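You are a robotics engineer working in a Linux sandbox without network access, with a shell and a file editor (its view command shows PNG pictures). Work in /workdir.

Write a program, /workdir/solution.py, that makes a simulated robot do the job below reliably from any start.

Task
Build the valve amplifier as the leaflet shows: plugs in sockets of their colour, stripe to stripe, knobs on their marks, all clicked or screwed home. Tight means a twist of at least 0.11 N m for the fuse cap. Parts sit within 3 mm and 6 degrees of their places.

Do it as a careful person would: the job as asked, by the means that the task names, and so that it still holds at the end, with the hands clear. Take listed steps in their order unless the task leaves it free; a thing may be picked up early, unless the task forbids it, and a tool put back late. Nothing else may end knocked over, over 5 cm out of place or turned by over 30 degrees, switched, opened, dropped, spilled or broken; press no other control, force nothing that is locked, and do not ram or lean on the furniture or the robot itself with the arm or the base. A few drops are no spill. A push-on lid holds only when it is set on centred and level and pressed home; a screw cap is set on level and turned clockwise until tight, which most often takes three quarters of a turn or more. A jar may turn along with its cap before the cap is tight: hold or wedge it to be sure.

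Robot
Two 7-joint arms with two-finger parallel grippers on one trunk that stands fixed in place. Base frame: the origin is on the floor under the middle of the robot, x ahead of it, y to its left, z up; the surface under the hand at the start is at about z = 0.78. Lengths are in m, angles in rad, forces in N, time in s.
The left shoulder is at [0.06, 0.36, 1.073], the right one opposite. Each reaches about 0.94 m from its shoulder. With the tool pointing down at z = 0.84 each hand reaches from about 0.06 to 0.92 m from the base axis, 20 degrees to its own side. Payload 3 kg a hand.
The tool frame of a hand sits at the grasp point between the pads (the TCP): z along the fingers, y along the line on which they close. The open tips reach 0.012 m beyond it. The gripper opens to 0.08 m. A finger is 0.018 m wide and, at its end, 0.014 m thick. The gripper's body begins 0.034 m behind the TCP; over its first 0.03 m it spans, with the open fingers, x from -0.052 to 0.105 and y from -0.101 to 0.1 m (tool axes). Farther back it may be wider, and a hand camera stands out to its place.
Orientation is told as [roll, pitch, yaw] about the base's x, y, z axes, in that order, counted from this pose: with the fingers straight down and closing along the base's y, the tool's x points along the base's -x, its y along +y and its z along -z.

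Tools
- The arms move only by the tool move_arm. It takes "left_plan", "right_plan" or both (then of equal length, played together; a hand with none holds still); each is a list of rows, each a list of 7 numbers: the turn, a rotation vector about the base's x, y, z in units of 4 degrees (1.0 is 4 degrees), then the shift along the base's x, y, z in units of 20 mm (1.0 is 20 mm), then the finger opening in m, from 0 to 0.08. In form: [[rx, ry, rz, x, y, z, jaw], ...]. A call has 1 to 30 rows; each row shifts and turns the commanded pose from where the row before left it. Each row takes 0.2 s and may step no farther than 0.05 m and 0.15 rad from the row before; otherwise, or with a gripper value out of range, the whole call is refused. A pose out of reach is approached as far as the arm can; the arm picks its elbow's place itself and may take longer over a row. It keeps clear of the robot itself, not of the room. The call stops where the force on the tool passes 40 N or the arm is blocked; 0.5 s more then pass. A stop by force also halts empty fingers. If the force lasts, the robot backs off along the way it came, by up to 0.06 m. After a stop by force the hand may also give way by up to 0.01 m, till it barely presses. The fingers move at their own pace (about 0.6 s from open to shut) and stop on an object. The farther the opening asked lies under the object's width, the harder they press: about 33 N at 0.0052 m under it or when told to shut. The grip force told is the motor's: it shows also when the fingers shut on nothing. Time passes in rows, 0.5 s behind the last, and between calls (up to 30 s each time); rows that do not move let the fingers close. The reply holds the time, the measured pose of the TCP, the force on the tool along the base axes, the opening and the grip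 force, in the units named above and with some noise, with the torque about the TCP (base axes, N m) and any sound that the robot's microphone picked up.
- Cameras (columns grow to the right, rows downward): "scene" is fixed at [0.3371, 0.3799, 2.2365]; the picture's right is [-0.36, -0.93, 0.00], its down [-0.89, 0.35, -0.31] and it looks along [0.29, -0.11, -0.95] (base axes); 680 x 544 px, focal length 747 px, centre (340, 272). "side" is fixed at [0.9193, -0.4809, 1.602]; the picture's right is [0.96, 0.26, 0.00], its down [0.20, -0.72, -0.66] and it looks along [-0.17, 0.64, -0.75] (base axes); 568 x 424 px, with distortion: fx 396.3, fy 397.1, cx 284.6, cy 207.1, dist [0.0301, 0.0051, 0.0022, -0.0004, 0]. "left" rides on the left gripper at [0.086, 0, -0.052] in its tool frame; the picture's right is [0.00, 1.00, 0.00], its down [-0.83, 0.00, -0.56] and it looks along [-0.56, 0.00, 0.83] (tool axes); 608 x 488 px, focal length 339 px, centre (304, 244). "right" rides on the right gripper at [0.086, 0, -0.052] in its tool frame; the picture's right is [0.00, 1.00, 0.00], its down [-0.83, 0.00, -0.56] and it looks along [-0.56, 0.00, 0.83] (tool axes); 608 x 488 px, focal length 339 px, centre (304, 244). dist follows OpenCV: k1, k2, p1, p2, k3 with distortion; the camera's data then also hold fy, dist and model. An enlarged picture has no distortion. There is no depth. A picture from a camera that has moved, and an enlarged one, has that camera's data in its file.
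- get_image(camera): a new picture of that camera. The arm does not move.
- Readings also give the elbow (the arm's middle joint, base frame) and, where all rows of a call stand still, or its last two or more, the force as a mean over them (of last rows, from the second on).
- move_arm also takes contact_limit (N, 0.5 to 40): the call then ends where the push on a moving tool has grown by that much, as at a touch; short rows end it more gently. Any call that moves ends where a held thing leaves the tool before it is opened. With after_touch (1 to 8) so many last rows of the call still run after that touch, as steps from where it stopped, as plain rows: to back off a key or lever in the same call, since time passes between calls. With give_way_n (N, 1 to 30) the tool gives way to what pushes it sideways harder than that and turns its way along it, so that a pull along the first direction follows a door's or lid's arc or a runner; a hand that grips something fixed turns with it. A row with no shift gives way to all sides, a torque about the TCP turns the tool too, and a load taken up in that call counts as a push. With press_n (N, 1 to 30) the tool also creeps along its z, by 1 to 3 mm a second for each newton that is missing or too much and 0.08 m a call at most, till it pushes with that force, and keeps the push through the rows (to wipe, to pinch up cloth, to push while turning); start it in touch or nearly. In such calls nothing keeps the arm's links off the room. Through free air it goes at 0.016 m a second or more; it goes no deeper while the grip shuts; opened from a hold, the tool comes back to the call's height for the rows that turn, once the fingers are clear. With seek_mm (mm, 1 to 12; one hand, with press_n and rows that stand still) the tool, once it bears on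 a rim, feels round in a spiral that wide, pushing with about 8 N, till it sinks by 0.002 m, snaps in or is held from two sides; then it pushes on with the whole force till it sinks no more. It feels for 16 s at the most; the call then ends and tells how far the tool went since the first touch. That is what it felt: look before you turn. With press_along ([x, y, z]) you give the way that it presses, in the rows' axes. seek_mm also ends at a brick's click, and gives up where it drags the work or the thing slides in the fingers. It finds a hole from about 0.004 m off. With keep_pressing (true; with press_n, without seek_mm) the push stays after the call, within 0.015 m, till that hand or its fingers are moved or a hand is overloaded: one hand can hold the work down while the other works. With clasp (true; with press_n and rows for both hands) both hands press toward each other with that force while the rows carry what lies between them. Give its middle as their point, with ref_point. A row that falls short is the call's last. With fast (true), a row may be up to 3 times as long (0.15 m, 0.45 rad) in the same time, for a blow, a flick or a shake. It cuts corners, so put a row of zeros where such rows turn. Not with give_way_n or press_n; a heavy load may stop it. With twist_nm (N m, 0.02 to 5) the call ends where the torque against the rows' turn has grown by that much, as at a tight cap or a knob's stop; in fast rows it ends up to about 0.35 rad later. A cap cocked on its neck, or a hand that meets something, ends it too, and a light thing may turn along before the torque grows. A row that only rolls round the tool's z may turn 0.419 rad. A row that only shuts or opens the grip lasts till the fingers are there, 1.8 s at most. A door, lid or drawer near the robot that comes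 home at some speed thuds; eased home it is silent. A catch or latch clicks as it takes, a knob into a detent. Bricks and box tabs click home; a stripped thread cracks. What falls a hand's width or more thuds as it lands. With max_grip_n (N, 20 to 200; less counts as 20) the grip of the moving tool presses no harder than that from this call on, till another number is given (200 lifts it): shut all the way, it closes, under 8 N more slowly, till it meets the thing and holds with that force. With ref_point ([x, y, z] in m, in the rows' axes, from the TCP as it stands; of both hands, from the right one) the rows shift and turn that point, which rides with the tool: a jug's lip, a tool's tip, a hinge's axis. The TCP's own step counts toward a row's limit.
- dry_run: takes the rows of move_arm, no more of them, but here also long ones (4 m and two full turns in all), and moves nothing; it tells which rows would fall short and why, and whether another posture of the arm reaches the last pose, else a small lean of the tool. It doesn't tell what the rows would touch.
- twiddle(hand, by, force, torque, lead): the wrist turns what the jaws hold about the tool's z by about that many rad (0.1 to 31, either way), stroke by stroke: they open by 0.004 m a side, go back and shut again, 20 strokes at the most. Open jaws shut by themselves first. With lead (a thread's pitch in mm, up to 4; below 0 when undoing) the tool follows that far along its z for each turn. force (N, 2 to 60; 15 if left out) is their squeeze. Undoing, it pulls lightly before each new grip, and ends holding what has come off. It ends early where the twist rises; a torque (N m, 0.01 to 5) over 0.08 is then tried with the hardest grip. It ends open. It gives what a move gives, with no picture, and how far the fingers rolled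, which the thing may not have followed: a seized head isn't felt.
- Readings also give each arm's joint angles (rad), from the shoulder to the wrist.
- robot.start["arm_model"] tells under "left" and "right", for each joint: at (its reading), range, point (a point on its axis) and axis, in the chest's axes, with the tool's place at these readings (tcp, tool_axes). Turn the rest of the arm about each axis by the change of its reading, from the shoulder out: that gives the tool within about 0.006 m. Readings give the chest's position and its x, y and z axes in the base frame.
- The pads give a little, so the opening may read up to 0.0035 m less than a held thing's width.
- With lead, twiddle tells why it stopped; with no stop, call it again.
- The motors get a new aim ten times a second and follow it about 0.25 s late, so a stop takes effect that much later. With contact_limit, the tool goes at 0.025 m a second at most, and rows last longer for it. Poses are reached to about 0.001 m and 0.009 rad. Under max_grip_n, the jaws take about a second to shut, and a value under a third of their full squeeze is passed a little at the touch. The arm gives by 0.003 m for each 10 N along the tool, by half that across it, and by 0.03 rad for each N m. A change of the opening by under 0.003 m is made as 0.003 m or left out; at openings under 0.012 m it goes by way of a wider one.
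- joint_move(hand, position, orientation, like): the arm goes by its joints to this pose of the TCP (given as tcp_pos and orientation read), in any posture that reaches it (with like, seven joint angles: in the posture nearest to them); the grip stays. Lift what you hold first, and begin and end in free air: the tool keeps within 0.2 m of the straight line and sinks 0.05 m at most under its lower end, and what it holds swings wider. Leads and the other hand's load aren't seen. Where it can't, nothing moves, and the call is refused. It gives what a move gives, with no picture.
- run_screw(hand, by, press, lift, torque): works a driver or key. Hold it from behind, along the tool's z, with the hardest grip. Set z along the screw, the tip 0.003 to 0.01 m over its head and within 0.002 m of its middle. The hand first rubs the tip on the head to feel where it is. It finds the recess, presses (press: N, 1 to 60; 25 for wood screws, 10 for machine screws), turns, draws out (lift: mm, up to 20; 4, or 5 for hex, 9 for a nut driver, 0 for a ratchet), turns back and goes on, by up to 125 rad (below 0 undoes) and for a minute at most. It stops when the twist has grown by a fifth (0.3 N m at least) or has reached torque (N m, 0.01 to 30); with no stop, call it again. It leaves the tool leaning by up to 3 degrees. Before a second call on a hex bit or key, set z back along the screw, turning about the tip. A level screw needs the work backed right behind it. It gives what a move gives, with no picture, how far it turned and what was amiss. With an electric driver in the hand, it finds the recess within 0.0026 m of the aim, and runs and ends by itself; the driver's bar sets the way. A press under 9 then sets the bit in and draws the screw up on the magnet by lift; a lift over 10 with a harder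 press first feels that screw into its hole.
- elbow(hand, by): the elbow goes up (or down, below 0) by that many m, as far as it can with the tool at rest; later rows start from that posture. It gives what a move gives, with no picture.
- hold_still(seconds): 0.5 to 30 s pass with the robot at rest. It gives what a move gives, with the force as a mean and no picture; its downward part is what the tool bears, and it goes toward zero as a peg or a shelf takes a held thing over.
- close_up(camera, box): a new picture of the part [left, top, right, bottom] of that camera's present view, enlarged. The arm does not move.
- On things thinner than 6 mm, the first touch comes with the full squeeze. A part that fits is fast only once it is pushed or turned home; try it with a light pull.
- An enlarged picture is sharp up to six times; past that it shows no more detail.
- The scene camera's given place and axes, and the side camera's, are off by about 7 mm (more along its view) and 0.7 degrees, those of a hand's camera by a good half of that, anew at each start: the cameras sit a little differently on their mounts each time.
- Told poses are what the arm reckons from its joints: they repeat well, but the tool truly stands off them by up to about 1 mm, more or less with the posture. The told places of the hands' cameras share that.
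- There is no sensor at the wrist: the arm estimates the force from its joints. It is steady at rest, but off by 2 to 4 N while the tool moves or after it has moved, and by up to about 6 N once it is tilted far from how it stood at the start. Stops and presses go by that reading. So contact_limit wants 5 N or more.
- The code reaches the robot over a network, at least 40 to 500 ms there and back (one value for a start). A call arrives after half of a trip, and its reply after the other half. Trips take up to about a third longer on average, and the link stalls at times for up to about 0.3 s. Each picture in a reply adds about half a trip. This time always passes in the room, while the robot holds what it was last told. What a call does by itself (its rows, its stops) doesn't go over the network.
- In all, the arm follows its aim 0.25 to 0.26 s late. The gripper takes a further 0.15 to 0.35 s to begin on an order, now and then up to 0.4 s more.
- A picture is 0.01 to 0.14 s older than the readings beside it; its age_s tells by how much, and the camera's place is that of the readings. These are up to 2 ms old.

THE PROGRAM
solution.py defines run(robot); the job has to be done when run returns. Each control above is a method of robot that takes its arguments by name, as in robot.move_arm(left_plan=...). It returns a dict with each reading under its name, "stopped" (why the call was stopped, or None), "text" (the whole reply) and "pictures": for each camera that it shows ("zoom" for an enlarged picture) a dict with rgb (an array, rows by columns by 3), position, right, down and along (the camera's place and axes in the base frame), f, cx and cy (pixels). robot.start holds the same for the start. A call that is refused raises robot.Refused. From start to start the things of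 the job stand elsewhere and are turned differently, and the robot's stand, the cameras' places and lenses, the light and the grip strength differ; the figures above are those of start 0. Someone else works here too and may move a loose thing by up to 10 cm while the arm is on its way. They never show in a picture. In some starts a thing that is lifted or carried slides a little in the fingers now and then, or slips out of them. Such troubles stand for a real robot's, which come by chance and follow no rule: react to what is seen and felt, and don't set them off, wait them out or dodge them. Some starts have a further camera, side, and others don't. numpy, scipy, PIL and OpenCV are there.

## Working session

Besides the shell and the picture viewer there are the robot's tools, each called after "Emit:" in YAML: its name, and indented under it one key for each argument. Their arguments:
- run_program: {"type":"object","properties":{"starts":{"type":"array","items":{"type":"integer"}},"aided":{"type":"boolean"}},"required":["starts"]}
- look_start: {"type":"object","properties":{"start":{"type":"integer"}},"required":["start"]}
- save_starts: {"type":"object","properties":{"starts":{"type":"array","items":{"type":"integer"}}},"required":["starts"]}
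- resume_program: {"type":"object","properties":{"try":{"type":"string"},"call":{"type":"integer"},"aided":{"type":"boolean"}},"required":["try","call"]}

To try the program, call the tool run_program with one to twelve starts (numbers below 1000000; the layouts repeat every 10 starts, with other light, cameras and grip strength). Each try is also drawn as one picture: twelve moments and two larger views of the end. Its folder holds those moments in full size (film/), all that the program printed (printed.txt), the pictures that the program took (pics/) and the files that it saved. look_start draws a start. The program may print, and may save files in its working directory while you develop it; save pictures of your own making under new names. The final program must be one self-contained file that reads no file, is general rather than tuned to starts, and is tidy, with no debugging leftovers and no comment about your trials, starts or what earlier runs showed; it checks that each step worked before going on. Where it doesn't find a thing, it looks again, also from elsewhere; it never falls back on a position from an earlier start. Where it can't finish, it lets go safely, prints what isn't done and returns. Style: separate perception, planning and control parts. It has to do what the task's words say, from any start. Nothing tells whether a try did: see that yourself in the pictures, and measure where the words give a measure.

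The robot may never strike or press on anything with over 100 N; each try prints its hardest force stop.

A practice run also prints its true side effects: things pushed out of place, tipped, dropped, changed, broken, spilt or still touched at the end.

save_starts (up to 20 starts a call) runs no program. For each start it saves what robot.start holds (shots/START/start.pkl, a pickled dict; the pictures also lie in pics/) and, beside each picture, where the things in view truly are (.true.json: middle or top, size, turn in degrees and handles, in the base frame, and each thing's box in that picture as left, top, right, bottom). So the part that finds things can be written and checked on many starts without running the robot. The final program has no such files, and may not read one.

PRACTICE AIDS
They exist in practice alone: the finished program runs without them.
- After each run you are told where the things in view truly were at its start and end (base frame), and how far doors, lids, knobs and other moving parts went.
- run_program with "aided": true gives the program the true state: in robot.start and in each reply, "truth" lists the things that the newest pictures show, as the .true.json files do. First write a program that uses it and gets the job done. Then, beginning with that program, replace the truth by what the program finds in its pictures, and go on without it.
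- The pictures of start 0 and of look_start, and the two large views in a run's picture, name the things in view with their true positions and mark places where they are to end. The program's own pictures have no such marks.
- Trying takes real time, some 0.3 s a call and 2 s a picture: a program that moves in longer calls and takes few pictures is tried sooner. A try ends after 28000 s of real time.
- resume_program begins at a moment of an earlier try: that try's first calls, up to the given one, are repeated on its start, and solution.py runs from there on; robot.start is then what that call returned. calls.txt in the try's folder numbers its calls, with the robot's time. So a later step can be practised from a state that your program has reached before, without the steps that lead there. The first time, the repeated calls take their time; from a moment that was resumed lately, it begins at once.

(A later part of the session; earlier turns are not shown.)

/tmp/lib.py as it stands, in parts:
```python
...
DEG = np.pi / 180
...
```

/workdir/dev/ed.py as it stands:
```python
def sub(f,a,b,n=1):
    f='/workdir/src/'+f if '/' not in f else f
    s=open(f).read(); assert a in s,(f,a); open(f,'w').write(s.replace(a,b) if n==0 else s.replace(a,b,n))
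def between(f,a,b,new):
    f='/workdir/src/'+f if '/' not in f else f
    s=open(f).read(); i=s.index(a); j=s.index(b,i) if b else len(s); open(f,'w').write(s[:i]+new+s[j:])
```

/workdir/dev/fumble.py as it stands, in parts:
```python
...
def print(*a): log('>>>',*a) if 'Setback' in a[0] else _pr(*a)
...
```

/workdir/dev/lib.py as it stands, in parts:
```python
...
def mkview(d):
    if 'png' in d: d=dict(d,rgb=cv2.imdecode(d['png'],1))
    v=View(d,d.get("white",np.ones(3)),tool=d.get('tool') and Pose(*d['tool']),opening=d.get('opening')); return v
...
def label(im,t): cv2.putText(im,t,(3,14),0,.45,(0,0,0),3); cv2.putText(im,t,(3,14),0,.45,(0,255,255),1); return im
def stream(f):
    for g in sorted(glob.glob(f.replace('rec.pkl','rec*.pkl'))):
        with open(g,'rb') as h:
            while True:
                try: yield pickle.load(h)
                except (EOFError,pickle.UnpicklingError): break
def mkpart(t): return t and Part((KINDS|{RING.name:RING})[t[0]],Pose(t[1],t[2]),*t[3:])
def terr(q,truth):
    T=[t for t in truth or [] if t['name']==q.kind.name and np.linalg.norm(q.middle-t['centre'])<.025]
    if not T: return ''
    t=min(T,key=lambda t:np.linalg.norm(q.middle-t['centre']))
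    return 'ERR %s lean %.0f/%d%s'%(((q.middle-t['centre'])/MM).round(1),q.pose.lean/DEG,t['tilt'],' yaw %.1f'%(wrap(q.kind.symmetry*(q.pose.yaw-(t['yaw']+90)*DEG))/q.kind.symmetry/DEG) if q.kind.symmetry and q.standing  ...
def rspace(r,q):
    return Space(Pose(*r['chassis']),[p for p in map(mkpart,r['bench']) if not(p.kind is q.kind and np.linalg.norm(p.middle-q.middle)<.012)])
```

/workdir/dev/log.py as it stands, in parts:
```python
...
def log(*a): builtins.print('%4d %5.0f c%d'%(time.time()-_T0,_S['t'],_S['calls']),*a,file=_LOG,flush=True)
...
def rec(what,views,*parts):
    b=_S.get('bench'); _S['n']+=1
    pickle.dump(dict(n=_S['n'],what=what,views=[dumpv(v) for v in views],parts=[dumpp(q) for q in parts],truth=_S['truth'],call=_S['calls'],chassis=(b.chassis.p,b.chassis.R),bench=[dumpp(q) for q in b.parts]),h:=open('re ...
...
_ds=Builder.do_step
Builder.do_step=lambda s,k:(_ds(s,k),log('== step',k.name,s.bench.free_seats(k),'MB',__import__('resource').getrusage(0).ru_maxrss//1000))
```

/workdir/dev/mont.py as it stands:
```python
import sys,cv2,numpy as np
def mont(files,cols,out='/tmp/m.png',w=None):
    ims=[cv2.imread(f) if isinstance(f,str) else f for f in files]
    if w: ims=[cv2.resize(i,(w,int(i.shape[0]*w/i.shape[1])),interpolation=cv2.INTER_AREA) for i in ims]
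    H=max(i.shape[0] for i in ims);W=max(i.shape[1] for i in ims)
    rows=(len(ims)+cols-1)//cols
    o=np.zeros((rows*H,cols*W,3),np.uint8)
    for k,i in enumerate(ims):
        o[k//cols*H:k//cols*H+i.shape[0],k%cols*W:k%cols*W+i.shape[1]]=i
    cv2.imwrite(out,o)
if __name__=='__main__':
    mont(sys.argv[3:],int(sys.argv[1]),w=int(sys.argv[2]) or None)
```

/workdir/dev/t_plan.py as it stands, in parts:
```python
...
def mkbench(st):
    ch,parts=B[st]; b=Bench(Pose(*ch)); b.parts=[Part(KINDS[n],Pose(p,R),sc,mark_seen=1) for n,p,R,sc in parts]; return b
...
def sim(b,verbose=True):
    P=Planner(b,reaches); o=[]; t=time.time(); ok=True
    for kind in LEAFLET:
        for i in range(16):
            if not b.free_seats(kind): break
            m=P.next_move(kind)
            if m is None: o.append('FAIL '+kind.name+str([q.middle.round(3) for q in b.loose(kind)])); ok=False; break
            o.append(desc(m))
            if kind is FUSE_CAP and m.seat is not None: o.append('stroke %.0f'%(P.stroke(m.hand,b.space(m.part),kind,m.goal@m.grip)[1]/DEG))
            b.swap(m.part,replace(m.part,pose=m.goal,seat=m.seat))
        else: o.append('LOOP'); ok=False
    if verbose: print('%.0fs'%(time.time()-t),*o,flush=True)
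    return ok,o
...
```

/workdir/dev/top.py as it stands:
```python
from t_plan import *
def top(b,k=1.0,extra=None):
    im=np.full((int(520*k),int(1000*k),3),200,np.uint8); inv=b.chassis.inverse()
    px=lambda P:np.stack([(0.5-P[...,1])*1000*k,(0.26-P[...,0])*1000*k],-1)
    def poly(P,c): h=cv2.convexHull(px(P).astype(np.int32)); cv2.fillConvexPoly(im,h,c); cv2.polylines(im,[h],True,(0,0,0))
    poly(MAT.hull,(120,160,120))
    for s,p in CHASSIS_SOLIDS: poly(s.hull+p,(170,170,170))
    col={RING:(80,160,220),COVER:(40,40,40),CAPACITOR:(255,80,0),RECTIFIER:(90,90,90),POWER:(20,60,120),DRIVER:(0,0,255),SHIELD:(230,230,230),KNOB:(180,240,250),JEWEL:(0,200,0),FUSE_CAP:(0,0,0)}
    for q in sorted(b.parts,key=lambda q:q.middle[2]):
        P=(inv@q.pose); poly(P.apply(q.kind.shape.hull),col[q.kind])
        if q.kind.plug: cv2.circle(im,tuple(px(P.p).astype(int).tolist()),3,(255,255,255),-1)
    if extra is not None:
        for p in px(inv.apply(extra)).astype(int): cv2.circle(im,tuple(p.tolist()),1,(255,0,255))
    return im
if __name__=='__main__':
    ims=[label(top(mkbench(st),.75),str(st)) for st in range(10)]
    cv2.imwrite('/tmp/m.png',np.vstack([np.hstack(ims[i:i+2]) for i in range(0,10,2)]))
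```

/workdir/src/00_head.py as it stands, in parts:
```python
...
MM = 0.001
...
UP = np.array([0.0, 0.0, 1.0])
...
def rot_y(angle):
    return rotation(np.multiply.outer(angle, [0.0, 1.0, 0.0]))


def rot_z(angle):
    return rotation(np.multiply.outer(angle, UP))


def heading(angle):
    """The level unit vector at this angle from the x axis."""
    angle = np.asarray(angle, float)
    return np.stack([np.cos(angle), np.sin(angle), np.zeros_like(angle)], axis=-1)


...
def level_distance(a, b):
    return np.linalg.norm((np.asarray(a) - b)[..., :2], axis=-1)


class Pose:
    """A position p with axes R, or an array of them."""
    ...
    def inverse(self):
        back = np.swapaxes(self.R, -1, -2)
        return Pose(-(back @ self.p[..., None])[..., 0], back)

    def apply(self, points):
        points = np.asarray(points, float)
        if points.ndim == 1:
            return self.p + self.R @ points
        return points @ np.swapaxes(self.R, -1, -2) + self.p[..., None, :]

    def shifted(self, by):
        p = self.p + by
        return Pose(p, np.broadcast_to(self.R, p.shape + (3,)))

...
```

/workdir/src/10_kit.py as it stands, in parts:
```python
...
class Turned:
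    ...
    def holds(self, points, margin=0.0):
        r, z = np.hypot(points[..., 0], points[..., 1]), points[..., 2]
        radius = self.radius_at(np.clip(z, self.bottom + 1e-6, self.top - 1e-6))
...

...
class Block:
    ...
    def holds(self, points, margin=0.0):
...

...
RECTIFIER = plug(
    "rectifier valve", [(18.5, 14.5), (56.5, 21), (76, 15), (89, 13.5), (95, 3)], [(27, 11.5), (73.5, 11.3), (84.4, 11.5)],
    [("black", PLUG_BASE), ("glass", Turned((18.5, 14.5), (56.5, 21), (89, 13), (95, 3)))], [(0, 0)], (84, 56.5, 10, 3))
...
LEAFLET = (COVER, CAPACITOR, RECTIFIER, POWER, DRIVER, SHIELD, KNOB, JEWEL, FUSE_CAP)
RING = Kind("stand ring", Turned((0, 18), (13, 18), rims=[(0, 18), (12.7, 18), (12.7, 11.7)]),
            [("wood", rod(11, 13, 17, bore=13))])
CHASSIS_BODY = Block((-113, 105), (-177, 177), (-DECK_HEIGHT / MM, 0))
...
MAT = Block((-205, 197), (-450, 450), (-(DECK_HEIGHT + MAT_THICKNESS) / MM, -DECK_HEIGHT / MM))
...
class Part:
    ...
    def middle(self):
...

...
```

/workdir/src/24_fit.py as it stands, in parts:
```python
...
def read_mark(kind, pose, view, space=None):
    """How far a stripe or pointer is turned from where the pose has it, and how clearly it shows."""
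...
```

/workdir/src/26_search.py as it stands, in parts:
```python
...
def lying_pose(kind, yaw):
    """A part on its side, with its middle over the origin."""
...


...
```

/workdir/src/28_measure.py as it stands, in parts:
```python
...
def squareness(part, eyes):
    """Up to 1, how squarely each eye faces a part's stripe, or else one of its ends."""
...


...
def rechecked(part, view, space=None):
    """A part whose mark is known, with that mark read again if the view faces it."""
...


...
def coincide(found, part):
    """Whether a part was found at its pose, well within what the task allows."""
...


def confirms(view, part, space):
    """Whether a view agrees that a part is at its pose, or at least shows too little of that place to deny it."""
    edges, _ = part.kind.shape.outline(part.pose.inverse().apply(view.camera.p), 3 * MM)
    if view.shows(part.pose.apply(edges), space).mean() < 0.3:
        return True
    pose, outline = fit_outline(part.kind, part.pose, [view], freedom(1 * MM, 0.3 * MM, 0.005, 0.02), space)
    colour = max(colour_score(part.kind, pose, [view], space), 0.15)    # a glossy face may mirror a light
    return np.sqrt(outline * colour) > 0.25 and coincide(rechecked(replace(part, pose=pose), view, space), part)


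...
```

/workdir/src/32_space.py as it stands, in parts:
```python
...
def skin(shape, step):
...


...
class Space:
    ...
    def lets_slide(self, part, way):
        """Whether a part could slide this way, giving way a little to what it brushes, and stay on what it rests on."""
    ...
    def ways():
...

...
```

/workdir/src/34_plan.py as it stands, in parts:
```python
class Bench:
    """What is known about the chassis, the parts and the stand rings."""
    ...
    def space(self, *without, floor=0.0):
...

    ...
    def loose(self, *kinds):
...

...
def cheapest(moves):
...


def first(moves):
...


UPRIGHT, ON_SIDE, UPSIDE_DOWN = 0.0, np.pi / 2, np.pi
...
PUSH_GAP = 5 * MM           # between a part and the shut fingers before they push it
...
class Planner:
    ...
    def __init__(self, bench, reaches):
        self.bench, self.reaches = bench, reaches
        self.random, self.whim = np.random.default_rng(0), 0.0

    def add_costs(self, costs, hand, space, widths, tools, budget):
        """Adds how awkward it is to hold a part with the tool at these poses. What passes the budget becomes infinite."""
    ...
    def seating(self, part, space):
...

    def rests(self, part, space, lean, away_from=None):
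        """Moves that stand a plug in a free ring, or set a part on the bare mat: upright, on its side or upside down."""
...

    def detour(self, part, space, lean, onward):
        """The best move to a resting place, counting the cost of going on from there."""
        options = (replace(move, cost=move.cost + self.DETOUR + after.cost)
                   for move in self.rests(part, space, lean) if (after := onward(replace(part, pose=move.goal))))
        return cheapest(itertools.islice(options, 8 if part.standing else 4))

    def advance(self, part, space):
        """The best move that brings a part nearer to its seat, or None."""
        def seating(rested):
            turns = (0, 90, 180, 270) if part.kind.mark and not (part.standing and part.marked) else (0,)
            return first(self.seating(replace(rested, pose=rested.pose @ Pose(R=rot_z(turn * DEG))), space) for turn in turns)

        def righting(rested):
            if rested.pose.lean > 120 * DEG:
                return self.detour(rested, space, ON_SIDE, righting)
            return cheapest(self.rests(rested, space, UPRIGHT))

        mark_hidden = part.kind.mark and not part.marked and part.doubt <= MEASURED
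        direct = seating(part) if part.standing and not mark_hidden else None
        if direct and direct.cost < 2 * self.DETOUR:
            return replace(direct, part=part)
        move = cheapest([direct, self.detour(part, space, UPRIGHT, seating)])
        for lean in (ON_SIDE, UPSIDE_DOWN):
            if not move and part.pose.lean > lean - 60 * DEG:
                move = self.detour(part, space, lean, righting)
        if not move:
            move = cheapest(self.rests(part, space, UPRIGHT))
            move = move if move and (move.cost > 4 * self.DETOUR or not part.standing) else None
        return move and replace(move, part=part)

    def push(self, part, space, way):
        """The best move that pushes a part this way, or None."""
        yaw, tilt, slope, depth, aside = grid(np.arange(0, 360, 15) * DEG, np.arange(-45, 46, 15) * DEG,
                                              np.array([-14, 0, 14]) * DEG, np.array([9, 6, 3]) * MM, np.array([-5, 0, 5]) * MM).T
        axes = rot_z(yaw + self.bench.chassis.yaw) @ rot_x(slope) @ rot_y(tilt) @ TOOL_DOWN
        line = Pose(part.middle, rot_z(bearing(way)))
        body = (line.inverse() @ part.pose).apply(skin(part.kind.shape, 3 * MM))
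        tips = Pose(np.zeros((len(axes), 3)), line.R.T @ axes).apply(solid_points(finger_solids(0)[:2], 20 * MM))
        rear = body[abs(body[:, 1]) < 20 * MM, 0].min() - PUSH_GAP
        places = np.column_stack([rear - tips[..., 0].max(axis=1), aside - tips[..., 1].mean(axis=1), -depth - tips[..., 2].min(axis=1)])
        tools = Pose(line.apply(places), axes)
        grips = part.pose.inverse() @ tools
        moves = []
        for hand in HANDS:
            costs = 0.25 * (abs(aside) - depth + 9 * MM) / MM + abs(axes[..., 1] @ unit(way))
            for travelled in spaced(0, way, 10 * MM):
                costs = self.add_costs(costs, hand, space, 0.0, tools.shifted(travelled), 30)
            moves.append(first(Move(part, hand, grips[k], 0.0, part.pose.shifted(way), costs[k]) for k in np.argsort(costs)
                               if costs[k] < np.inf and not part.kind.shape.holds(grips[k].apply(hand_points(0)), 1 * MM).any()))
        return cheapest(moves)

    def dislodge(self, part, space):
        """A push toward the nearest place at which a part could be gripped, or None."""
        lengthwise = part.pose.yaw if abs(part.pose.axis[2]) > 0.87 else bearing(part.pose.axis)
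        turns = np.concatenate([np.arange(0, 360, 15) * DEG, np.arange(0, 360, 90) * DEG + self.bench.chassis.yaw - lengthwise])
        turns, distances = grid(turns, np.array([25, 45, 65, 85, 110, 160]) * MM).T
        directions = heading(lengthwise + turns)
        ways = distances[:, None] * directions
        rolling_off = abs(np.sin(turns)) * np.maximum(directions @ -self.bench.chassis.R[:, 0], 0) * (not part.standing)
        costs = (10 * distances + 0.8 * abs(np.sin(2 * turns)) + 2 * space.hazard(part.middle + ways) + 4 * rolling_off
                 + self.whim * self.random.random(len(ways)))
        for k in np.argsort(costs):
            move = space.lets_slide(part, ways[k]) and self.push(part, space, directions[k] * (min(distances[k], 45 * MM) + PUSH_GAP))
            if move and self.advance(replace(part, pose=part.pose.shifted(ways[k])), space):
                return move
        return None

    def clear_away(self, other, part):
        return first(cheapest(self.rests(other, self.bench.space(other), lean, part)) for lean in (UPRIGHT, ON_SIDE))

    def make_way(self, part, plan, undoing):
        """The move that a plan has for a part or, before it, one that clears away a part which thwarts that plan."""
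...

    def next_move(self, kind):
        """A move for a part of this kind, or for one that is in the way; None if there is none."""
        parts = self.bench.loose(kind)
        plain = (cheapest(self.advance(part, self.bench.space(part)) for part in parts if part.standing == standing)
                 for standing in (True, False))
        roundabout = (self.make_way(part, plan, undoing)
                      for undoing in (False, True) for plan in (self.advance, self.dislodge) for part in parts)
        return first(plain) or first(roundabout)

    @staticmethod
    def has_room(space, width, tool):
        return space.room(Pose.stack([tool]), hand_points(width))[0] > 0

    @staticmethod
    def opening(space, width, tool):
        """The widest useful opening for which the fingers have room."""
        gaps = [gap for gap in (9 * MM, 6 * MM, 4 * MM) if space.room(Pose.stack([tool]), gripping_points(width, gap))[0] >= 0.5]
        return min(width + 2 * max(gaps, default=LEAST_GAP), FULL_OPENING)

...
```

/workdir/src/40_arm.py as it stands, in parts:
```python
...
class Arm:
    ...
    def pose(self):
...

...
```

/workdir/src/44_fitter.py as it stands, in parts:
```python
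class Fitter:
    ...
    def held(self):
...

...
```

```bash
cd /workdir/dev; python an.py '025*' 0 1 | grep -v "fumble\.$" | awk '{k=$0; sub(/^c[0-9]+/,"",k); if(!(k in s)||k~/FUMB|####/) print; s[k]=1; if(k~/####/) delete s}' | cut -c1-160; ls -la ../runs/025_start41 | head -20
```

```text
##### 025_start41 6210 7726 c4044 end moves 27
c205 ! move_arm stopped in row 5 (left hand): the held thing left the tool; the commanded pose is now the measured one
c205 >>> Setback: the left arm was stopped on its way.
c284 >>> FUMBLED capacitor can 9 37 [0.7498 0.5237 0.8953]
c485 >>> FUMBLED power valve 4 24 [0.5699 0.2607 0.8676]
c621 ! move_arm stopped in row 4 (left hand): the held thing left the tool; the commanded pose is now the measured one
c910 ! move_arm heard: thud
c910 >>> FUMBLED driver valve 6 27 [0.5487 0.4509 0.8553]
c955 surveyed: missing ['driver valve'] rings 9
c955 >>> Setback: a driver valve has not been found.
c4044 >>> Not done: driver valve, valve shield, control knob, pilot jewel, fuse cap.
##### 025_start42 2797 2455 c1304 end moves 35
c200 >>> FUMBLED capacitor can 7 40 [0.7525 0.5242 0.8982]
c292 >>> FUMBLED rectifier valve 5 15 [0.7525 0.3843 0.9533]
c453 >>> FUMBLED power valve 7 36 [0.7537 0.5245 0.9132]
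c517 >>> FUMBLED power valve 8 31 [0.7539 0.5253 0.9132]
c787 >>> FUMBLED driver valve 5 36 [0.7522 0.4543 0.8834]
c880 >>> FUMBLED valve shield 8 18 [0.7345 -0.0864 0.9279]
c1063 >>> Setback: the pilot jewel has moved.
c1148 >>> FUMBLED fuse cap 5 28 [0.5591 0.1029 0.8704]
c1304 >>> The amplifier is built.
##### 025_start43 3796 3518 c1608 end moves 41
c86 >>> Setback: a transformer cover is not where it was.
c171 ! move_arm heard: thud
c171 >>> FUMBLED transformer cover 8 14 [0.8199 0.24 0.9599]
c226 ! move_arm stopped in row 5 (left hand): the held thing left the tool; the commanded pose is now the measured one
c226 >>> Setback: the left arm was stopped on its way.
c516 >>> FUMBLED rectifier valve 12 24 [0.6865 0.3551 0.8765]
c661 >>> FUMBLED power valve 15 20 [0.7098 0.4323 0.8913]
c836 >>> FUMBLED power valve 13 40 [0.728 0.379 0.8428]
c935 ! move_arm stopped in row 8 (left hand): the held thing left the tool; the commanded pose is now the measured one
c1027 SEATED #109 True d0.5/-0.0 s0.56 M power valve ERR [0.1 1.2 1.5] lean 0/1 yaw 3.0
c1039 >>> FUMBLED driver valve 5 20 [0.7137 0.4422 0.8454]
c1198 >>> FUMBLED valve shield 10 24 [0.7322 -0.209 0.9091]
c1364 >>> FUMBLED control knob 15 30 [0.7441 -0.2748 0.8305]
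c1608 >>> The amplifier is built.
##### 025_start45 3827 3775 c1583 end moves 40
c143 ! move_arm stopped in row 7 (left hand): the held thing left the tool; the commanded pose is now the measured one
c143 REFUSED move_arm row 1 steps farther than a row can; nothing moved
c143 >>> Setback: a move was refused: row 1 steps farther than a row can; nothing moved.
c228 ! move_arm stopped in row 13 (left hand): the held thing left the tool; the commanded pose is now the measured one
c228 >>> Setback: the left arm was stopped on its way.
c345 >>> FUMBLED capacitor can 5 37 [0.7527 0.3749 0.896 ]
c586 >>> FUMBLED power valve 15 16 [0.7341 0.0622 0.9565]
c664 >>> FUMBLED power valve 4 17 [0.8588 0.2929 0.8365]
c753 ! move_arm stopped in row 4 (left hand): the held thing left the tool; the commanded pose is now the measured one
c1143 >>> FUMBLED driver valve 7 25 [0.8211 0.2812 0.8309]
c1364 >>> FUMBLED control knob 13 32 [0.7837 -0.2837 0.8825]
c1583 >>> The amplifier is built.
##### 025_start48 4258 4349 c1829 end moves 51
c97 >>> FUMBLED transformer cover 10 17 [0.8267 0.3913 0.9233]
c202 ! move_arm stopped in row 18 (right hand): the held thing left the tool; the commanded pose is now the measured one
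c202 >>> Setback: the right arm was stopped on its way.
c258 surveyed: missing ['control knob'] rings 8
c316 >>> Setback: the transformer cover has moved.
c483 >>> FUMBLED capacitor can 12 33 [0.7669 0.5021 0.8675]
c591 ! move_arm stopped in row 12 (left hand): the held thing left the tool; the commanded pose is now the measured one
c591 >>> Setback: the left arm was stopped on its way.
c752 >>> FUMBLED rectifier valve 6 30 [0.7523 0.5252 0.9281]
c867 ! move_arm stopped in row 10 (left hand): the held thing left the tool; the commanded pose is now the measured one
c1019 >>> FUMBLED power valve 15 40 [0.7494 0.5248 0.9238]
c1221 ! move_arm heard: thud
c1221 >>> FUMBLED power valve 10 24 [0.7453 0.3559 0.9686]
c1461 >>> FUMBLED valve shield 11 18 [0.7376 -0.0951 0.9784]
c1548 >>> Setback: the valve shield has turned in the fingers.
c1829 >>> The amplifier is built.
total 276688
drwxr-xr-x  4 agent agent     4096 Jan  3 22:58 .
drwxr-xr-x 66 agent agent     4096 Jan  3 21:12 ..
-rw-r--r--  1 agent agent    96199 Jan  1  1970 calls.txt
drwxr-xr-x  2 agent agent     4096 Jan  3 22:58 film
-rw-r--r--  1 agent agent  1673675 Jan  1  1970 film.png
-rw-r--r--  1 agent agent    42144 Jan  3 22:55 log.txt
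drwxr-xr-x  2 agent agent   126976 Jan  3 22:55 pics
-rw-r--r--  1 agent agent       75 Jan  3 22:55 printed.txt
-rw-r--r--  1 agent agent  7781987 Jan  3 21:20 rec00.pkl
-rw-r--r--  1 agent agent 12797524 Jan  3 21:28 rec01.pkl
-rw-r--r--  1 agent agent  8565089 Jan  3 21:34 rec02.pkl
-rw-r--r--  1 agent agent  9320364 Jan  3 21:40 rec03.pkl
-rw-r--r--  1 agent agent 20336365 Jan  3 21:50 rec04.pkl
-rw-r--r--  1 agent agent 37663665 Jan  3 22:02 rec05.pkl
-rw-r--r--  1 agent agent 37419927 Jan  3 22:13 rec06.pkl
-rw-r--r--  1 agent agent 43578388 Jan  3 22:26 rec07.pkl
-rw-r--r--  1 agent agent 40785716 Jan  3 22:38 rec08.pkl
-rw-r--r--  1 agent agent 40712127 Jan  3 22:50 rec09.pkl
-rw-r--r--  1 agent agent 16862366 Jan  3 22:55 rec10.pkl
```

```bash
cd /workdir/dev && rm -f ../runs/025_start41/rec0[6-9].pkl ../runs/025_start41/rec10.pkl; rm -rf ../runs/025_*/pics; cat > t_seen.py <<'E'
from lib import *
for d in sorted(glob.glob('/workdir/runs/'+sys.argv[1])):
    out=[]; held=None
    for r in stream(d+'/rec.pkl'):
        if r['what'] not in('held','confirm'): continue
        q=mkpart(r['parts'][0]); f=mkpart(r['parts'][1])
        if not q.kind.mark: continue
        if r['what']=='held': held=r; continue
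        if q.seat is None: continue
        v=mkview(r['views'][0]); sp=rspace(r,q); t,c=read_mark(q.kind,q.pose,v,sp)
        hv=mkview(held['views'][0]); h=mkpart(held['parts'][1]); ht,hc=read_mark(h.kind,h.pose,hv)
        e=terr(q,r['truth']).split('yaw')[-1]
        out.append('%s h(%.1f,%.1f) s(%.1f,%.1f,%.0f)%s;'%(q.kind.name[:3],squareness(h,hv.camera.p),hc,squareness(q,v.camera.p),c,t/DEG,e))
    print(d[-7:],*out)
E
python t_seen.py '025*'; awk '{c=substr($3,2)+0; if (c>=955 && c<=1700) print}' ../runs/025_start41/log.txt | cut -c1-150 | head -14
```

```text
start41 cap h(1.0,1.9) s(1.0,1.9,0) 0.0; cap h(0.9,1.9) s(0.9,1.9,-0) 0.0; rec h(0.9,2.3) s(0.9,2.1,0) 0.0; pow h(1.0,2.2) s(1.0,2.2,-0) 1.0; pow h(0.9,2.1) s(0.9,2.0,-1) 1.0; pow h(1.0,2.3) s(1.0,2.2,0) 0.0; pow h(0.9,2.2) s(0.9,2.1,1) 0.0; dri h(1.0,2.1) s(1.0,2.0,0) 0.0;
start42 cap h(0.8,1.6) s(0.8,1.5,-0) 1.0; cap h(1.0,1.6) s(1.0,1.7,1) -0.0; rec h(0.9,1.8) s(0.9,1.8,1) -1.0; pow h(0.8,1.7) s(0.8,1.7,1) -1.0; pow h(1.0,1.8) s(1.0,1.8,1) -0.0; pow h(0.8,1.9) s(0.8,1.7,1) -0.0; pow h(0.8,1.7) s(0.8,1.6,1) -1.0; dri h(1.0,1.7) s(1.0,1.7,0) -0.0; dri h(1.0,1.9) s(1.0,1.8,-0) -0.0; con h(1.0,1.2) s(1.0,1.8,-0) -0.0; con h(0.8,1.7) s(1.0,1.9,0) -0.0; con h(0.8,1.5) s(1.0,2.0,-1);
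start43 cap h(0.9,1.9) s(0.9,2.0,0) -1.0; cap h(-0.8,0.0) s(-0.8,0.1,-156) 0.0; rec h(1.0,2.2) s(1.0,2.1,-0) 1.0; pow h(1.0,2.2) s(1.0,2.1,1) 0.0; pow h(0.9,2.3) s(0.9,2.0,0) -1.0; pow h(0.9,2.3) s(0.9,2.2,1) 0.0; pow h(0.3,0.0) s(0.3,0.0,-113) 3.0; dri h(1.0,2.1) s(1.0,2.0,1) 0.0; dri h(0.9,2.1) s(0.9,2.0,0) 1.0; con h(1.0,1.1) s(1.0,1.7,-0) 0.0; con h(0.8,1.4) s(1.0,1.8,0); con h(0.8,1.3) s(1.0,1.8,-1) 1.0;
start45 cap h(1.0,1.5) s(1.0,1.6,1) -1.0; cap h(0.9,1.6) s(0.9,2.0,0) -1.0; rec h(1.0,1.8) s(1.0,1.8,-0) 1.0; pow h(1.0,1.8) s(1.0,2.0,1) 0.0; pow h(0.9,1.8) s(0.9,1.6,-2) 1.0; pow h(1.0,1.8) s(1.0,2.0,-0) 1.0; pow h(0.9,2.0) s(0.9,2.3,3) -1.0; dri h(1.0,1.7) s(1.0,1.7,-0) 0.0; dri h(1.0,1.8) s(1.0,2.0,1) 0.0; con h(1.0,1.3) s(1.0,1.7,0); con h(0.8,1.6) s(1.0,1.8,1) -1.0; con h(0.8,1.4) s(1.0,1.9,-2) 2.0;
start48 cap h(1.0,2.0) s(1.0,2.0,1) -0.9; cap h(1.0,2.0) s(1.0,2.0,-0) 0.1; rec h(0.9,2.3) s(0.9,2.3,1) 0.1; pow h(0.9,2.3) s(0.9,2.2,1) -0.9; pow h(0.8,2.3) s(0.8,2.2,1) -0.9; pow h(0.9,2.4) s(0.9,2.3,2) -0.9; pow h(0.8,2.3) s(0.8,1.9,1) 0.1; dri h(1.0,2.2) s(1.0,2.2,0) 0.1; dri h(1.0,2.4) s(1.0,2.2,0) 0.1; con h(1.0,0.8) s(1.0,1.5,-0) 0.1; con h(0.8,1.0) s(1.0,2.0,0); con h(0.8,0.9) s(1.0,1.9,0) 0.1;
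1972  1980 c955 search #116 20 36 6s
1973  1980 c955 search #117 20 0 1s
1973  1980 c955 surveyed: missing ['driver valve'] rings 9
1973  1980 c955 >>> Setback: a driver valve has not been found.
2044  2063 c999 search #118 20 33 5s
2045  2063 c999 search #119 20 0 0s
2045  2063 c999 surveyed: missing ['driver valve'] rings 9
2045  2063 c999 >>> Setback: a driver valve has not been found.
2115  2146 c1044 search #120 20 36 5s
2115  2146 c1044 search #121 20 0 0s
2115  2146 c1044 surveyed: missing ['driver valve'] rings 9
2115  2146 c1044 >>> Setback: a driver valve has not been found.
2193  2239 c1090 search #122 20 35 6s
2194  2239 c1090 search #123 20 0 1s
```

```bash
cd /workdir/dev && python - <<'E'
from ed import *
sub('/workdir/dev/log.py',"ru_maxrss//1000))","ru_maxrss//1000))[0]")
sub('28_measure.py','''    return np.sqrt(outline * colour) > 0.25 and coincide(rechecked(replace(part, pose=pose), view, space), part)
''','''    fitted = replace(part, pose=pose)
    found = rechecked(fitted, view, space)
    unread = part.seat is not None and part.kind.mark and found is fitted
    return np.sqrt(outline * colour) > 0.25 and not unread and coincide(found, part)
''')
E
cat > t_rand.py <<'E'
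from t_drop import *
pool={k:[] for k in LEAFLET}
for st in range(10):
    b=mkbench(st)
    for q in b.loose(*LEAFLET): pool[q.kind].append(b.chassis.inverse()@q.pose)
def layout(seed):
    rnd=np.random.default_rng(seed); ch=Pose([rnd.choice([.684,.734,.784],p=[.1,.6,.3]),rnd.choice(np.arange(-.06,.35,.05)),.834]); b=Bench(ch)
    b.parts=[Part(RING,ch@Pose([x,y,MAT.top])) for x in (.018,-.057,-.132) for y in (.245,.315,.385)]
    for kind in rnd.permutation([k for k in LEAFLET for _ in k.seats]):
        while True:
            l=pool[kind][rnd.integers(len(pool[kind]))]; m=l.apply(kind.middle)
            if kind.plug and l.lean<.3: l=l@Pose(R=rot_z(rnd.uniform(0,7)))
            else:
                xy=m[:2]+rnd.normal(size=2)*.035
                if not(-.198<xy[0]<.196): continue
                z=MAT.top if abs(xy[1])<.45 else MAT.bottom
                l=Pose([*xy,z],rot_z(rnd.uniform(0,7)))
                if kind.plug: l=l@(Pose(.0195*UP,rot_y(85*DEG))@Pose(-kind.middle) if kind is RECTIFIER else lying_pose(kind,0))
            q=Part(kind,ch@l,.6,mark_seen=1); pts=q.pose.apply(skin(kind.shape,4*MM))
            if CHASSIS_BODY.holds(l.apply(skin(kind.shape,4*MM)),4*MM).any(): continue
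            if any(o.kind.shape.holds(o.pose.inverse().apply(pts),0 if o.kind is RING else 1*MM).any() for o in b.parts if not(o.kind is RING and q.standing and kind.plug)): continue
            b.parts.append(q); break
    return b
if __name__=='__main__':
    for seed in eval(sys.argv[1]):
        b=layout(seed); t=time.time(); ok,o=sim(b,False)
        print(seed,'ok' if ok else 'BAD',b.chassis.p[:2],len(o),'%.0fs'%(time.time()-t),*[x for x in o if any(w in x for w in('FAIL','PUSH','UNDO','LOOP'))],flush=True)
E
export OMP_NUM_THREADS=1 OPENBLAS_NUM_THREADS=1; (timeout 1700 python t_rand.py 'range(0,400,2)' > /tmp/r0.txt 2>&1 &  timeout 1700 python t_rand.py 'range(1,400,2)' > /tmp/r1.txt 2>&1; wait); echo done
```

```text
Shell command timed out.
Tool interaction exceeded 880.0 seconds.
```

```bash

```

```text
(no output)
```

```bash
uptime; free -m | head -2; ps aux | grep t_rand | head -4 | cut -c1-150; cat /tmp/r0.txt /tmp/r1.txt | cut -c1-200
```

```text
 23:27:45 up  3:07,  0 users,  load average: 0.00, 0.50, 1.36
               total        used        free      shared  buff/cache   available
Mem:            3984         262        3820          13          52        3722
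agent     2455  0.0  0.0   4320  2664 ?        S    23:27   0:00 grep t_rand
0 ok [0.734 0.14 ] 30 35s
1 ok [0.734 0.24 ] 31 42s
```

```bash
cd /workdir/dev && export OMP_NUM_THREADS=1 OPENBLAS_NUM_THREADS=1; sed -i "s/,flush=True)$/,'MB',__import__('resource').getrusage(0).ru_maxrss\/\/1000,flush=True)/" t_rand.py; ulimit -v 1800000; (timeout -s INT 150 python t_rand.py '[2]' 2>&1 | tail -12 &  timeout -s INT 150 python t_rand.py '[3]' 2>&1 | tail -12; wait) | cut -c1-200
```

```text
3 ok [ 0.684 -0.01 ] 28 36s MB 1354
  File "/workdir/src/34_plan.py", line 164, in moves
    totals = self.add_costs(paired.min(axis=1) + risks, hand, space, widths[some, None], tools, budget)
  File "/workdir/src/34_plan.py", line 130, in add_costs
    clear = (ease > 0) & ~space.at_lamp(tools[some].raised(0.08))
                          ~~~~~~~~~~~~~^^^^^^^^^^^^^^^^^^^^^^^^^^
  File "/workdir/src/32_space.py", line 92, in at_lamp
    return self.LAMP.holds((self.frame @ tools).apply(HAND_POINTS[::9])).any(axis=-1)
                           ~~~~~~~~~~~~~~~~~~~~~~~~~~^^^^^^^^^^^^^^^^^^
  File "/workdir/src/00_head.py", line 122, in apply
    return points @ np.swapaxes(self.R, -1, -2) + self.p[..., None, :]
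           ~~~~~~~^~~~~~~~~~~~~~~~~~~~~~~~~~~~~
numpy._core._exceptions._ArrayMemoryError: Unable to allocate 7.43 MiB for an array with shape (1944, 167, 3) and data type float64
```

```bash
cd /workdir/dev && python - <<'E'
from ed import *
between('34_plan.py','    def detour(self','        mark_hidden =','''    def detour(self, part, space, lean, onward):
        """The best move to a resting place, counting the cost of going on from there."""
        options = (replace(move, cost=move.cost + self.DETOUR + after.cost)
                   for move in self.rests(part, space, lean) if (after := onward(replace(part, pose=move.goal), space)))
        return cheapest(itertools.islice(options, 8 if part.standing else 4))

    def likely_seating(self, part, space):
        """A move to a seat for a part whose way round may not be known yet."""
        turns = (0, 90, 180, 270) if part.kind.mark and not part.marked else (0,)
        return first(self.seating(replace(part, pose=part.pose @ Pose(R=rot_z(turn * DEG))), space) for turn in turns)

    def righting(self, part, space):
        """A move that stands a part up or, if it is upside down, lays it where it can be stood up."""
        if part.pose.lean > 120 * DEG:
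            return self.detour(part, space, ON_SIDE, self.righting)
        return cheapest(self.rests(part, space, UPRIGHT))

    def advance(self, part, space):
        """The best move that brings a part nearer to its seat, or None."""
''')
sub('34_plan.py','direct = seating(part) if','direct = self.likely_seating(part, space) if')
sub('34_plan.py','''        move = cheapest([direct, self.detour(part, space, UPRIGHT, seating)])
''','''        known = replace(part, mark_seen=part.mark_seen * part.standing)
        move = cheapest([direct, self.detour(known, space, UPRIGHT, self.likely_seating)])
''')
sub('34_plan.py','self.detour(part, space, lean, righting)','self.detour(part, space, lean, self.righting)')
E
export OMP_NUM_THREADS=1 OPENBLAS_NUM_THREADS=1; ulimit -v 1800000; (timeout -s INT 150 python t_rand.py '[2]' 2>&1 | tail -12 &  timeout -s INT 150 python t_rand.py '[3]' 2>&1 | tail -12; wait) | cut -c1-200; grep -h "== step fuse" ../runs/025*/log.txt
```

```text
3 ok [ 0.684 -0.01 ] 28 35s MB 442
2 ok [ 0.734 -0.06 ] 34 50s MB 348
2796  2453 c1303 == step fuse cap [] MB 809
3794  3513 c1607 == step fuse cap [] MB 857
3822  3766 c1581 == step fuse cap [] MB 739
4256  4345 c1828 == step fuse cap [] MB 791
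```

```bash
cd /workdir/dev && export OMP_NUM_THREADS=1 OPENBLAS_NUM_THREADS=1; ulimit -v 1700000; (timeout 1700 python t_rand.py 'range(4,400,2)' > /tmp/r0.txt 2>&1 &  timeout 1700 python t_rand.py 'range(5,400,2)' > /tmp/r1.txt 2>&1; wait); echo done
```

```text
Still running in the background as job /tmp/bash_jobs.1000/074c00212886 (pid 2615).
```

```bash
cat /tmp/r0.txt /tmp/r1.txt | wc -l; cat /tmp/r0.txt /tmp/r1.txt | grep "BAD\|PUSH\|UNDO\|Error" | cut -c1-260; tail -qn1 /tmp/r?.txt
```

```text
2
7 ok [0.734 0.24 ] 33 52s MB 434
```

```bash
cd /workdir/dev && export OMP_NUM_THREADS=1 OPENBLAS_NUM_THREADS=1; ulimit -v 1700000; sed -i "s/            o.append(desc(m))/            o.append(desc(m)); os.environ.get('V') and print(o[-1],'%.0f'%(time.time()-t),end=' ',flush=True)/" t_plan.py; (V=1 timeout -s INT 100 python t_rand.py '[4]' > /tmp/r0.txt 2>&1 & V=1 timeout -s INT 100 python t_rand.py '[9]' > /tmp/r1.txt 2>&1; wait); for f in /tmp/r0.txt /tmp/r1.txt; do head -1 $f | cut -c1-900; grep File $f | sed 's/.*, in //' | tr '\n' ' '; echo; done; cat > /tmp/a.py <<'E'
import sys; sys.path.insert(0,'/workdir/dev')
from t_rand import *
ims=[label(top(layout(int(s)),.75),s) for s in sys.argv[1:]]; ims+=[0*ims[0]]*(len(ims)%2)
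cv2.imwrite('/tmp/m.png',np.vstack([np.hstack(ims[i:i+2]) for i in range(0,len(ims),2)]))
E
cp /tmp/a.py lay.py; timeout 100 python lay.py 4 9
```

```text
traL0(20/20,1.7) 5 traL>mat(36/36,8.5) 9 traL2(10/10,0.8) 11 traL>UNDO(10/10,1.3) 24 traL0(10/10,0.8) 26 traL>UNDO(10/10,1.3) 39 traL0(10/10,0.8) 41 traL>UNDO(10/10,1.3) 54 traL0(10/10,0.8) 56 traL>UNDO(10/10,1.3) 69 traL0(10/10,0.8) 70 traL>UNDO(10/10,1.3) 84 traL0(10/10,0.8) 85 traL>UNDO(10/10,1.3) 98 traL0(10/10,0.8) 100 Traceback (most recent call last):
<module> sim next_move first <genexpr> cheapest <genexpr> space __init__ _add 
traL1(20/20,1.7) 6 capL1(9/10,0.2) 63 capL>mat(30/30,5.7) 66 capL>ring(20/70,2.1) 67 capL0(10/10,0.2) 67 recL0(10/10,0.2) 67 powL>ring(31/60,3.3) 70 powL0(0/0,0.0) 70 powL>ring(31/60,4.3) 72 powL2(0/0,0.0) 72 powL>ring(36/60,5.3) 73 powL1(0/0,0.0) 73 Traceback (most recent call last):
<module> sim next_move first <genexpr> make_way move_without dislodge push add_costs posture _norm_dispatcher 
```

View /tmp/m.png

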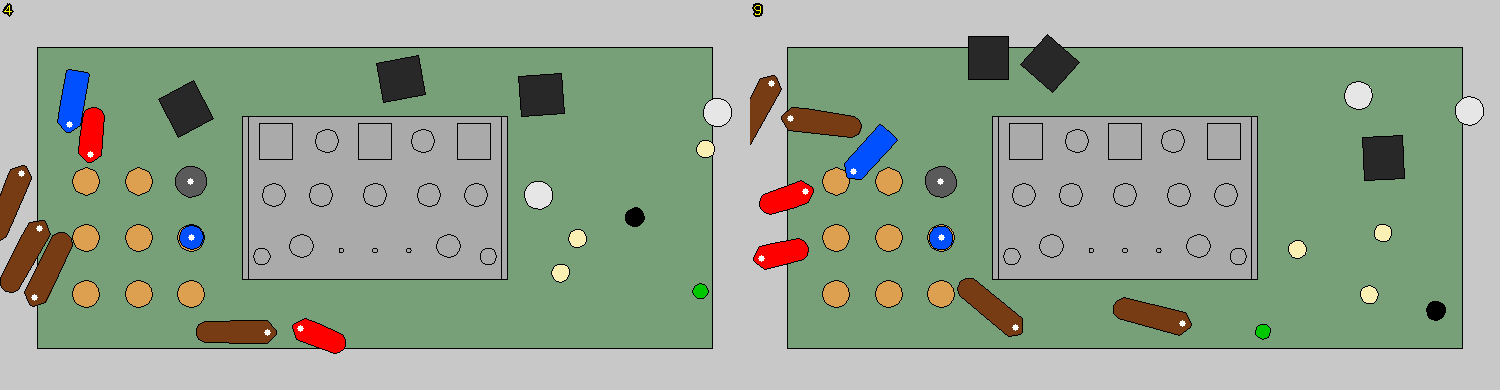

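```bash
cd /workdir/dev && python - <<'E'
from ed import *
between('34_plan.py','    def next_move(self','    @staticmethod\n    def has_room','''    def next_move(self, kind):
        """A move for a part of this kind, or for one that is in the way; None if there is none."""
        def urgency(part):
            awaited = level_distance(part.middle, self.awaited) < 60 * MM
            return not awaited, part.middle[2] < self.bench.chassis.p[2] or part.standing, not part.standing

        parts = sorted(self.bench.loose(kind), key=urgency)
        groups = [list(group) for _, group in itertools.groupby(parts, urgency)]
        if not urgency(parts[0])[0]:
            return self.best_of(groups[0]) or self.roundabout(groups[0]) or first(map(self.best_of, groups[1:]))
        return first(map(self.best_of, groups)) or self.roundabout(parts)

''')
between('34_plan.py','    def next_move(self','    @staticmethod\n    def has_room','''    def move_for(self, parts):
        """A move for one of these parts, or for one that is in its way. What has fallen on the deck comes first."""
        def rank(part):
            return 1 if part.standing else 0 if part.middle[2] > self.bench.chassis.p[2] else 2

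        for _, group in itertools.groupby(sorted(parts, key=rank), rank):
            if move := cheapest(self.advance(part, self.bench.space(part)) for part in group):
                return move
        for undoing, plan, part in itertools.product((False, True), (self.advance, self.dislodge), parts):
            if move := self.make_way(part, plan, undoing):
                self.hemmed_in = part
                return move
        return None

    def next_move(self, kind):
        """The next move toward building in this kind of part, or None. A part for which way was made keeps its turn."""
        parts = self.bench.loose(kind)
        waiting = [part for part in parts if self.hemmed_in and level_distance(part.middle, self.hemmed_in.middle) < 20 * MM]
        return self.move_for(waiting) or self.move_for([part for part in parts if part not in waiting])

''')
sub('34_plan.py',"np.random.default_rng(0), 0.0\n","np.random.default_rng(0), 0.0\n        self.hemmed_in = None\n")
between('34_plan.py',"        for k in np.argsort(costs):\n            move = space.lets_slide","\n    def clear_away",'''        push = cache(lambda turn, distance: self.push(part, space, heading(lengthwise + turn) * (distance + PUSH_GAP)))
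        options = (k for k in np.argsort(costs) if space.lets_slide(part, ways[k]) and push(turns[k], legs[k]))
        return first(push(turns[k], legs[k]) for k in itertools.islice(options, 30)
                     if self.advance(replace(part, pose=part.pose.shifted(ways[k])), space))
''')
sub('34_plan.py',"        ways = distances[:, None] * directions\n","        ways, legs = distances[:, None] * directions, np.minimum(distances, 45 * MM)\n")
sub('34_plan.py',"""                costs = self.add_costs(costs, hand, space, 0.0, tools.shifted(travelled), 30)
""","""                costs = self.add_costs(costs, hand, space, 0.0, tools.shifted(travelled), 30)
                costs[np.argsort(costs)[600:]] = np.inf
""")
E
export OMP_NUM_THREADS=1 OPENBLAS_NUM_THREADS=1; ulimit -v 1700000; (V=1 timeout -s INT 400 python t_rand.py '[4]' > /tmp/r0.txt 2>&1 & V=1 timeout -s INT 400 python t_rand.py '[9]' > /tmp/r1.txt 2>&1; wait); cut -c1-1200 /tmp/r0.txt /tmp/r1.txt | head -5
```

```text
traL0(20/20,1.7) 5 traL>mat(36/36,8.5) 9 traL2(10/10,0.8) 11 traL>UNDO(10/10,1.3) 21 traL>mat(25/25,6.3) 22 traL0(5/5,1.5) 24 traL1(15/15,0.9) 25 capL1(11/10,0.2) 25 driL>mat(20/20,1.6) 28 recL0(1/0,0.0) 69 powL>ring(40/50,1.7) 72 powL0(0/0,0.0) 72 powL>ring(20/70,3.3) 73 powL2(0/0,0.0) 74 powL>ring(28/70,5.1) 75 powL1(0/0,0.0) 75 powL>ring(40/50,2.0) 75 powL3(0/0,0.0) 75 driL>ring(30/60,2.2) 77 driL1(0/0,0.0) 77 driL>ring(41/50,2.3) 78 driL0(0/0,0.0) 78 valL0(0/0,0.8) 81 valR>mat(25/25,2.2) 85 valL1(0/0,0.6) 85 Traceback (most recent call last):
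  File "/workdir/dev/t_rand.py", line 26, in <module>
    b=layout(seed); t=time.time(); ok,o=sim(b,False)
                                        ~~~^^^^^^^^^
  File "/workdir/dev/t_plan.py", line 13, in sim
```

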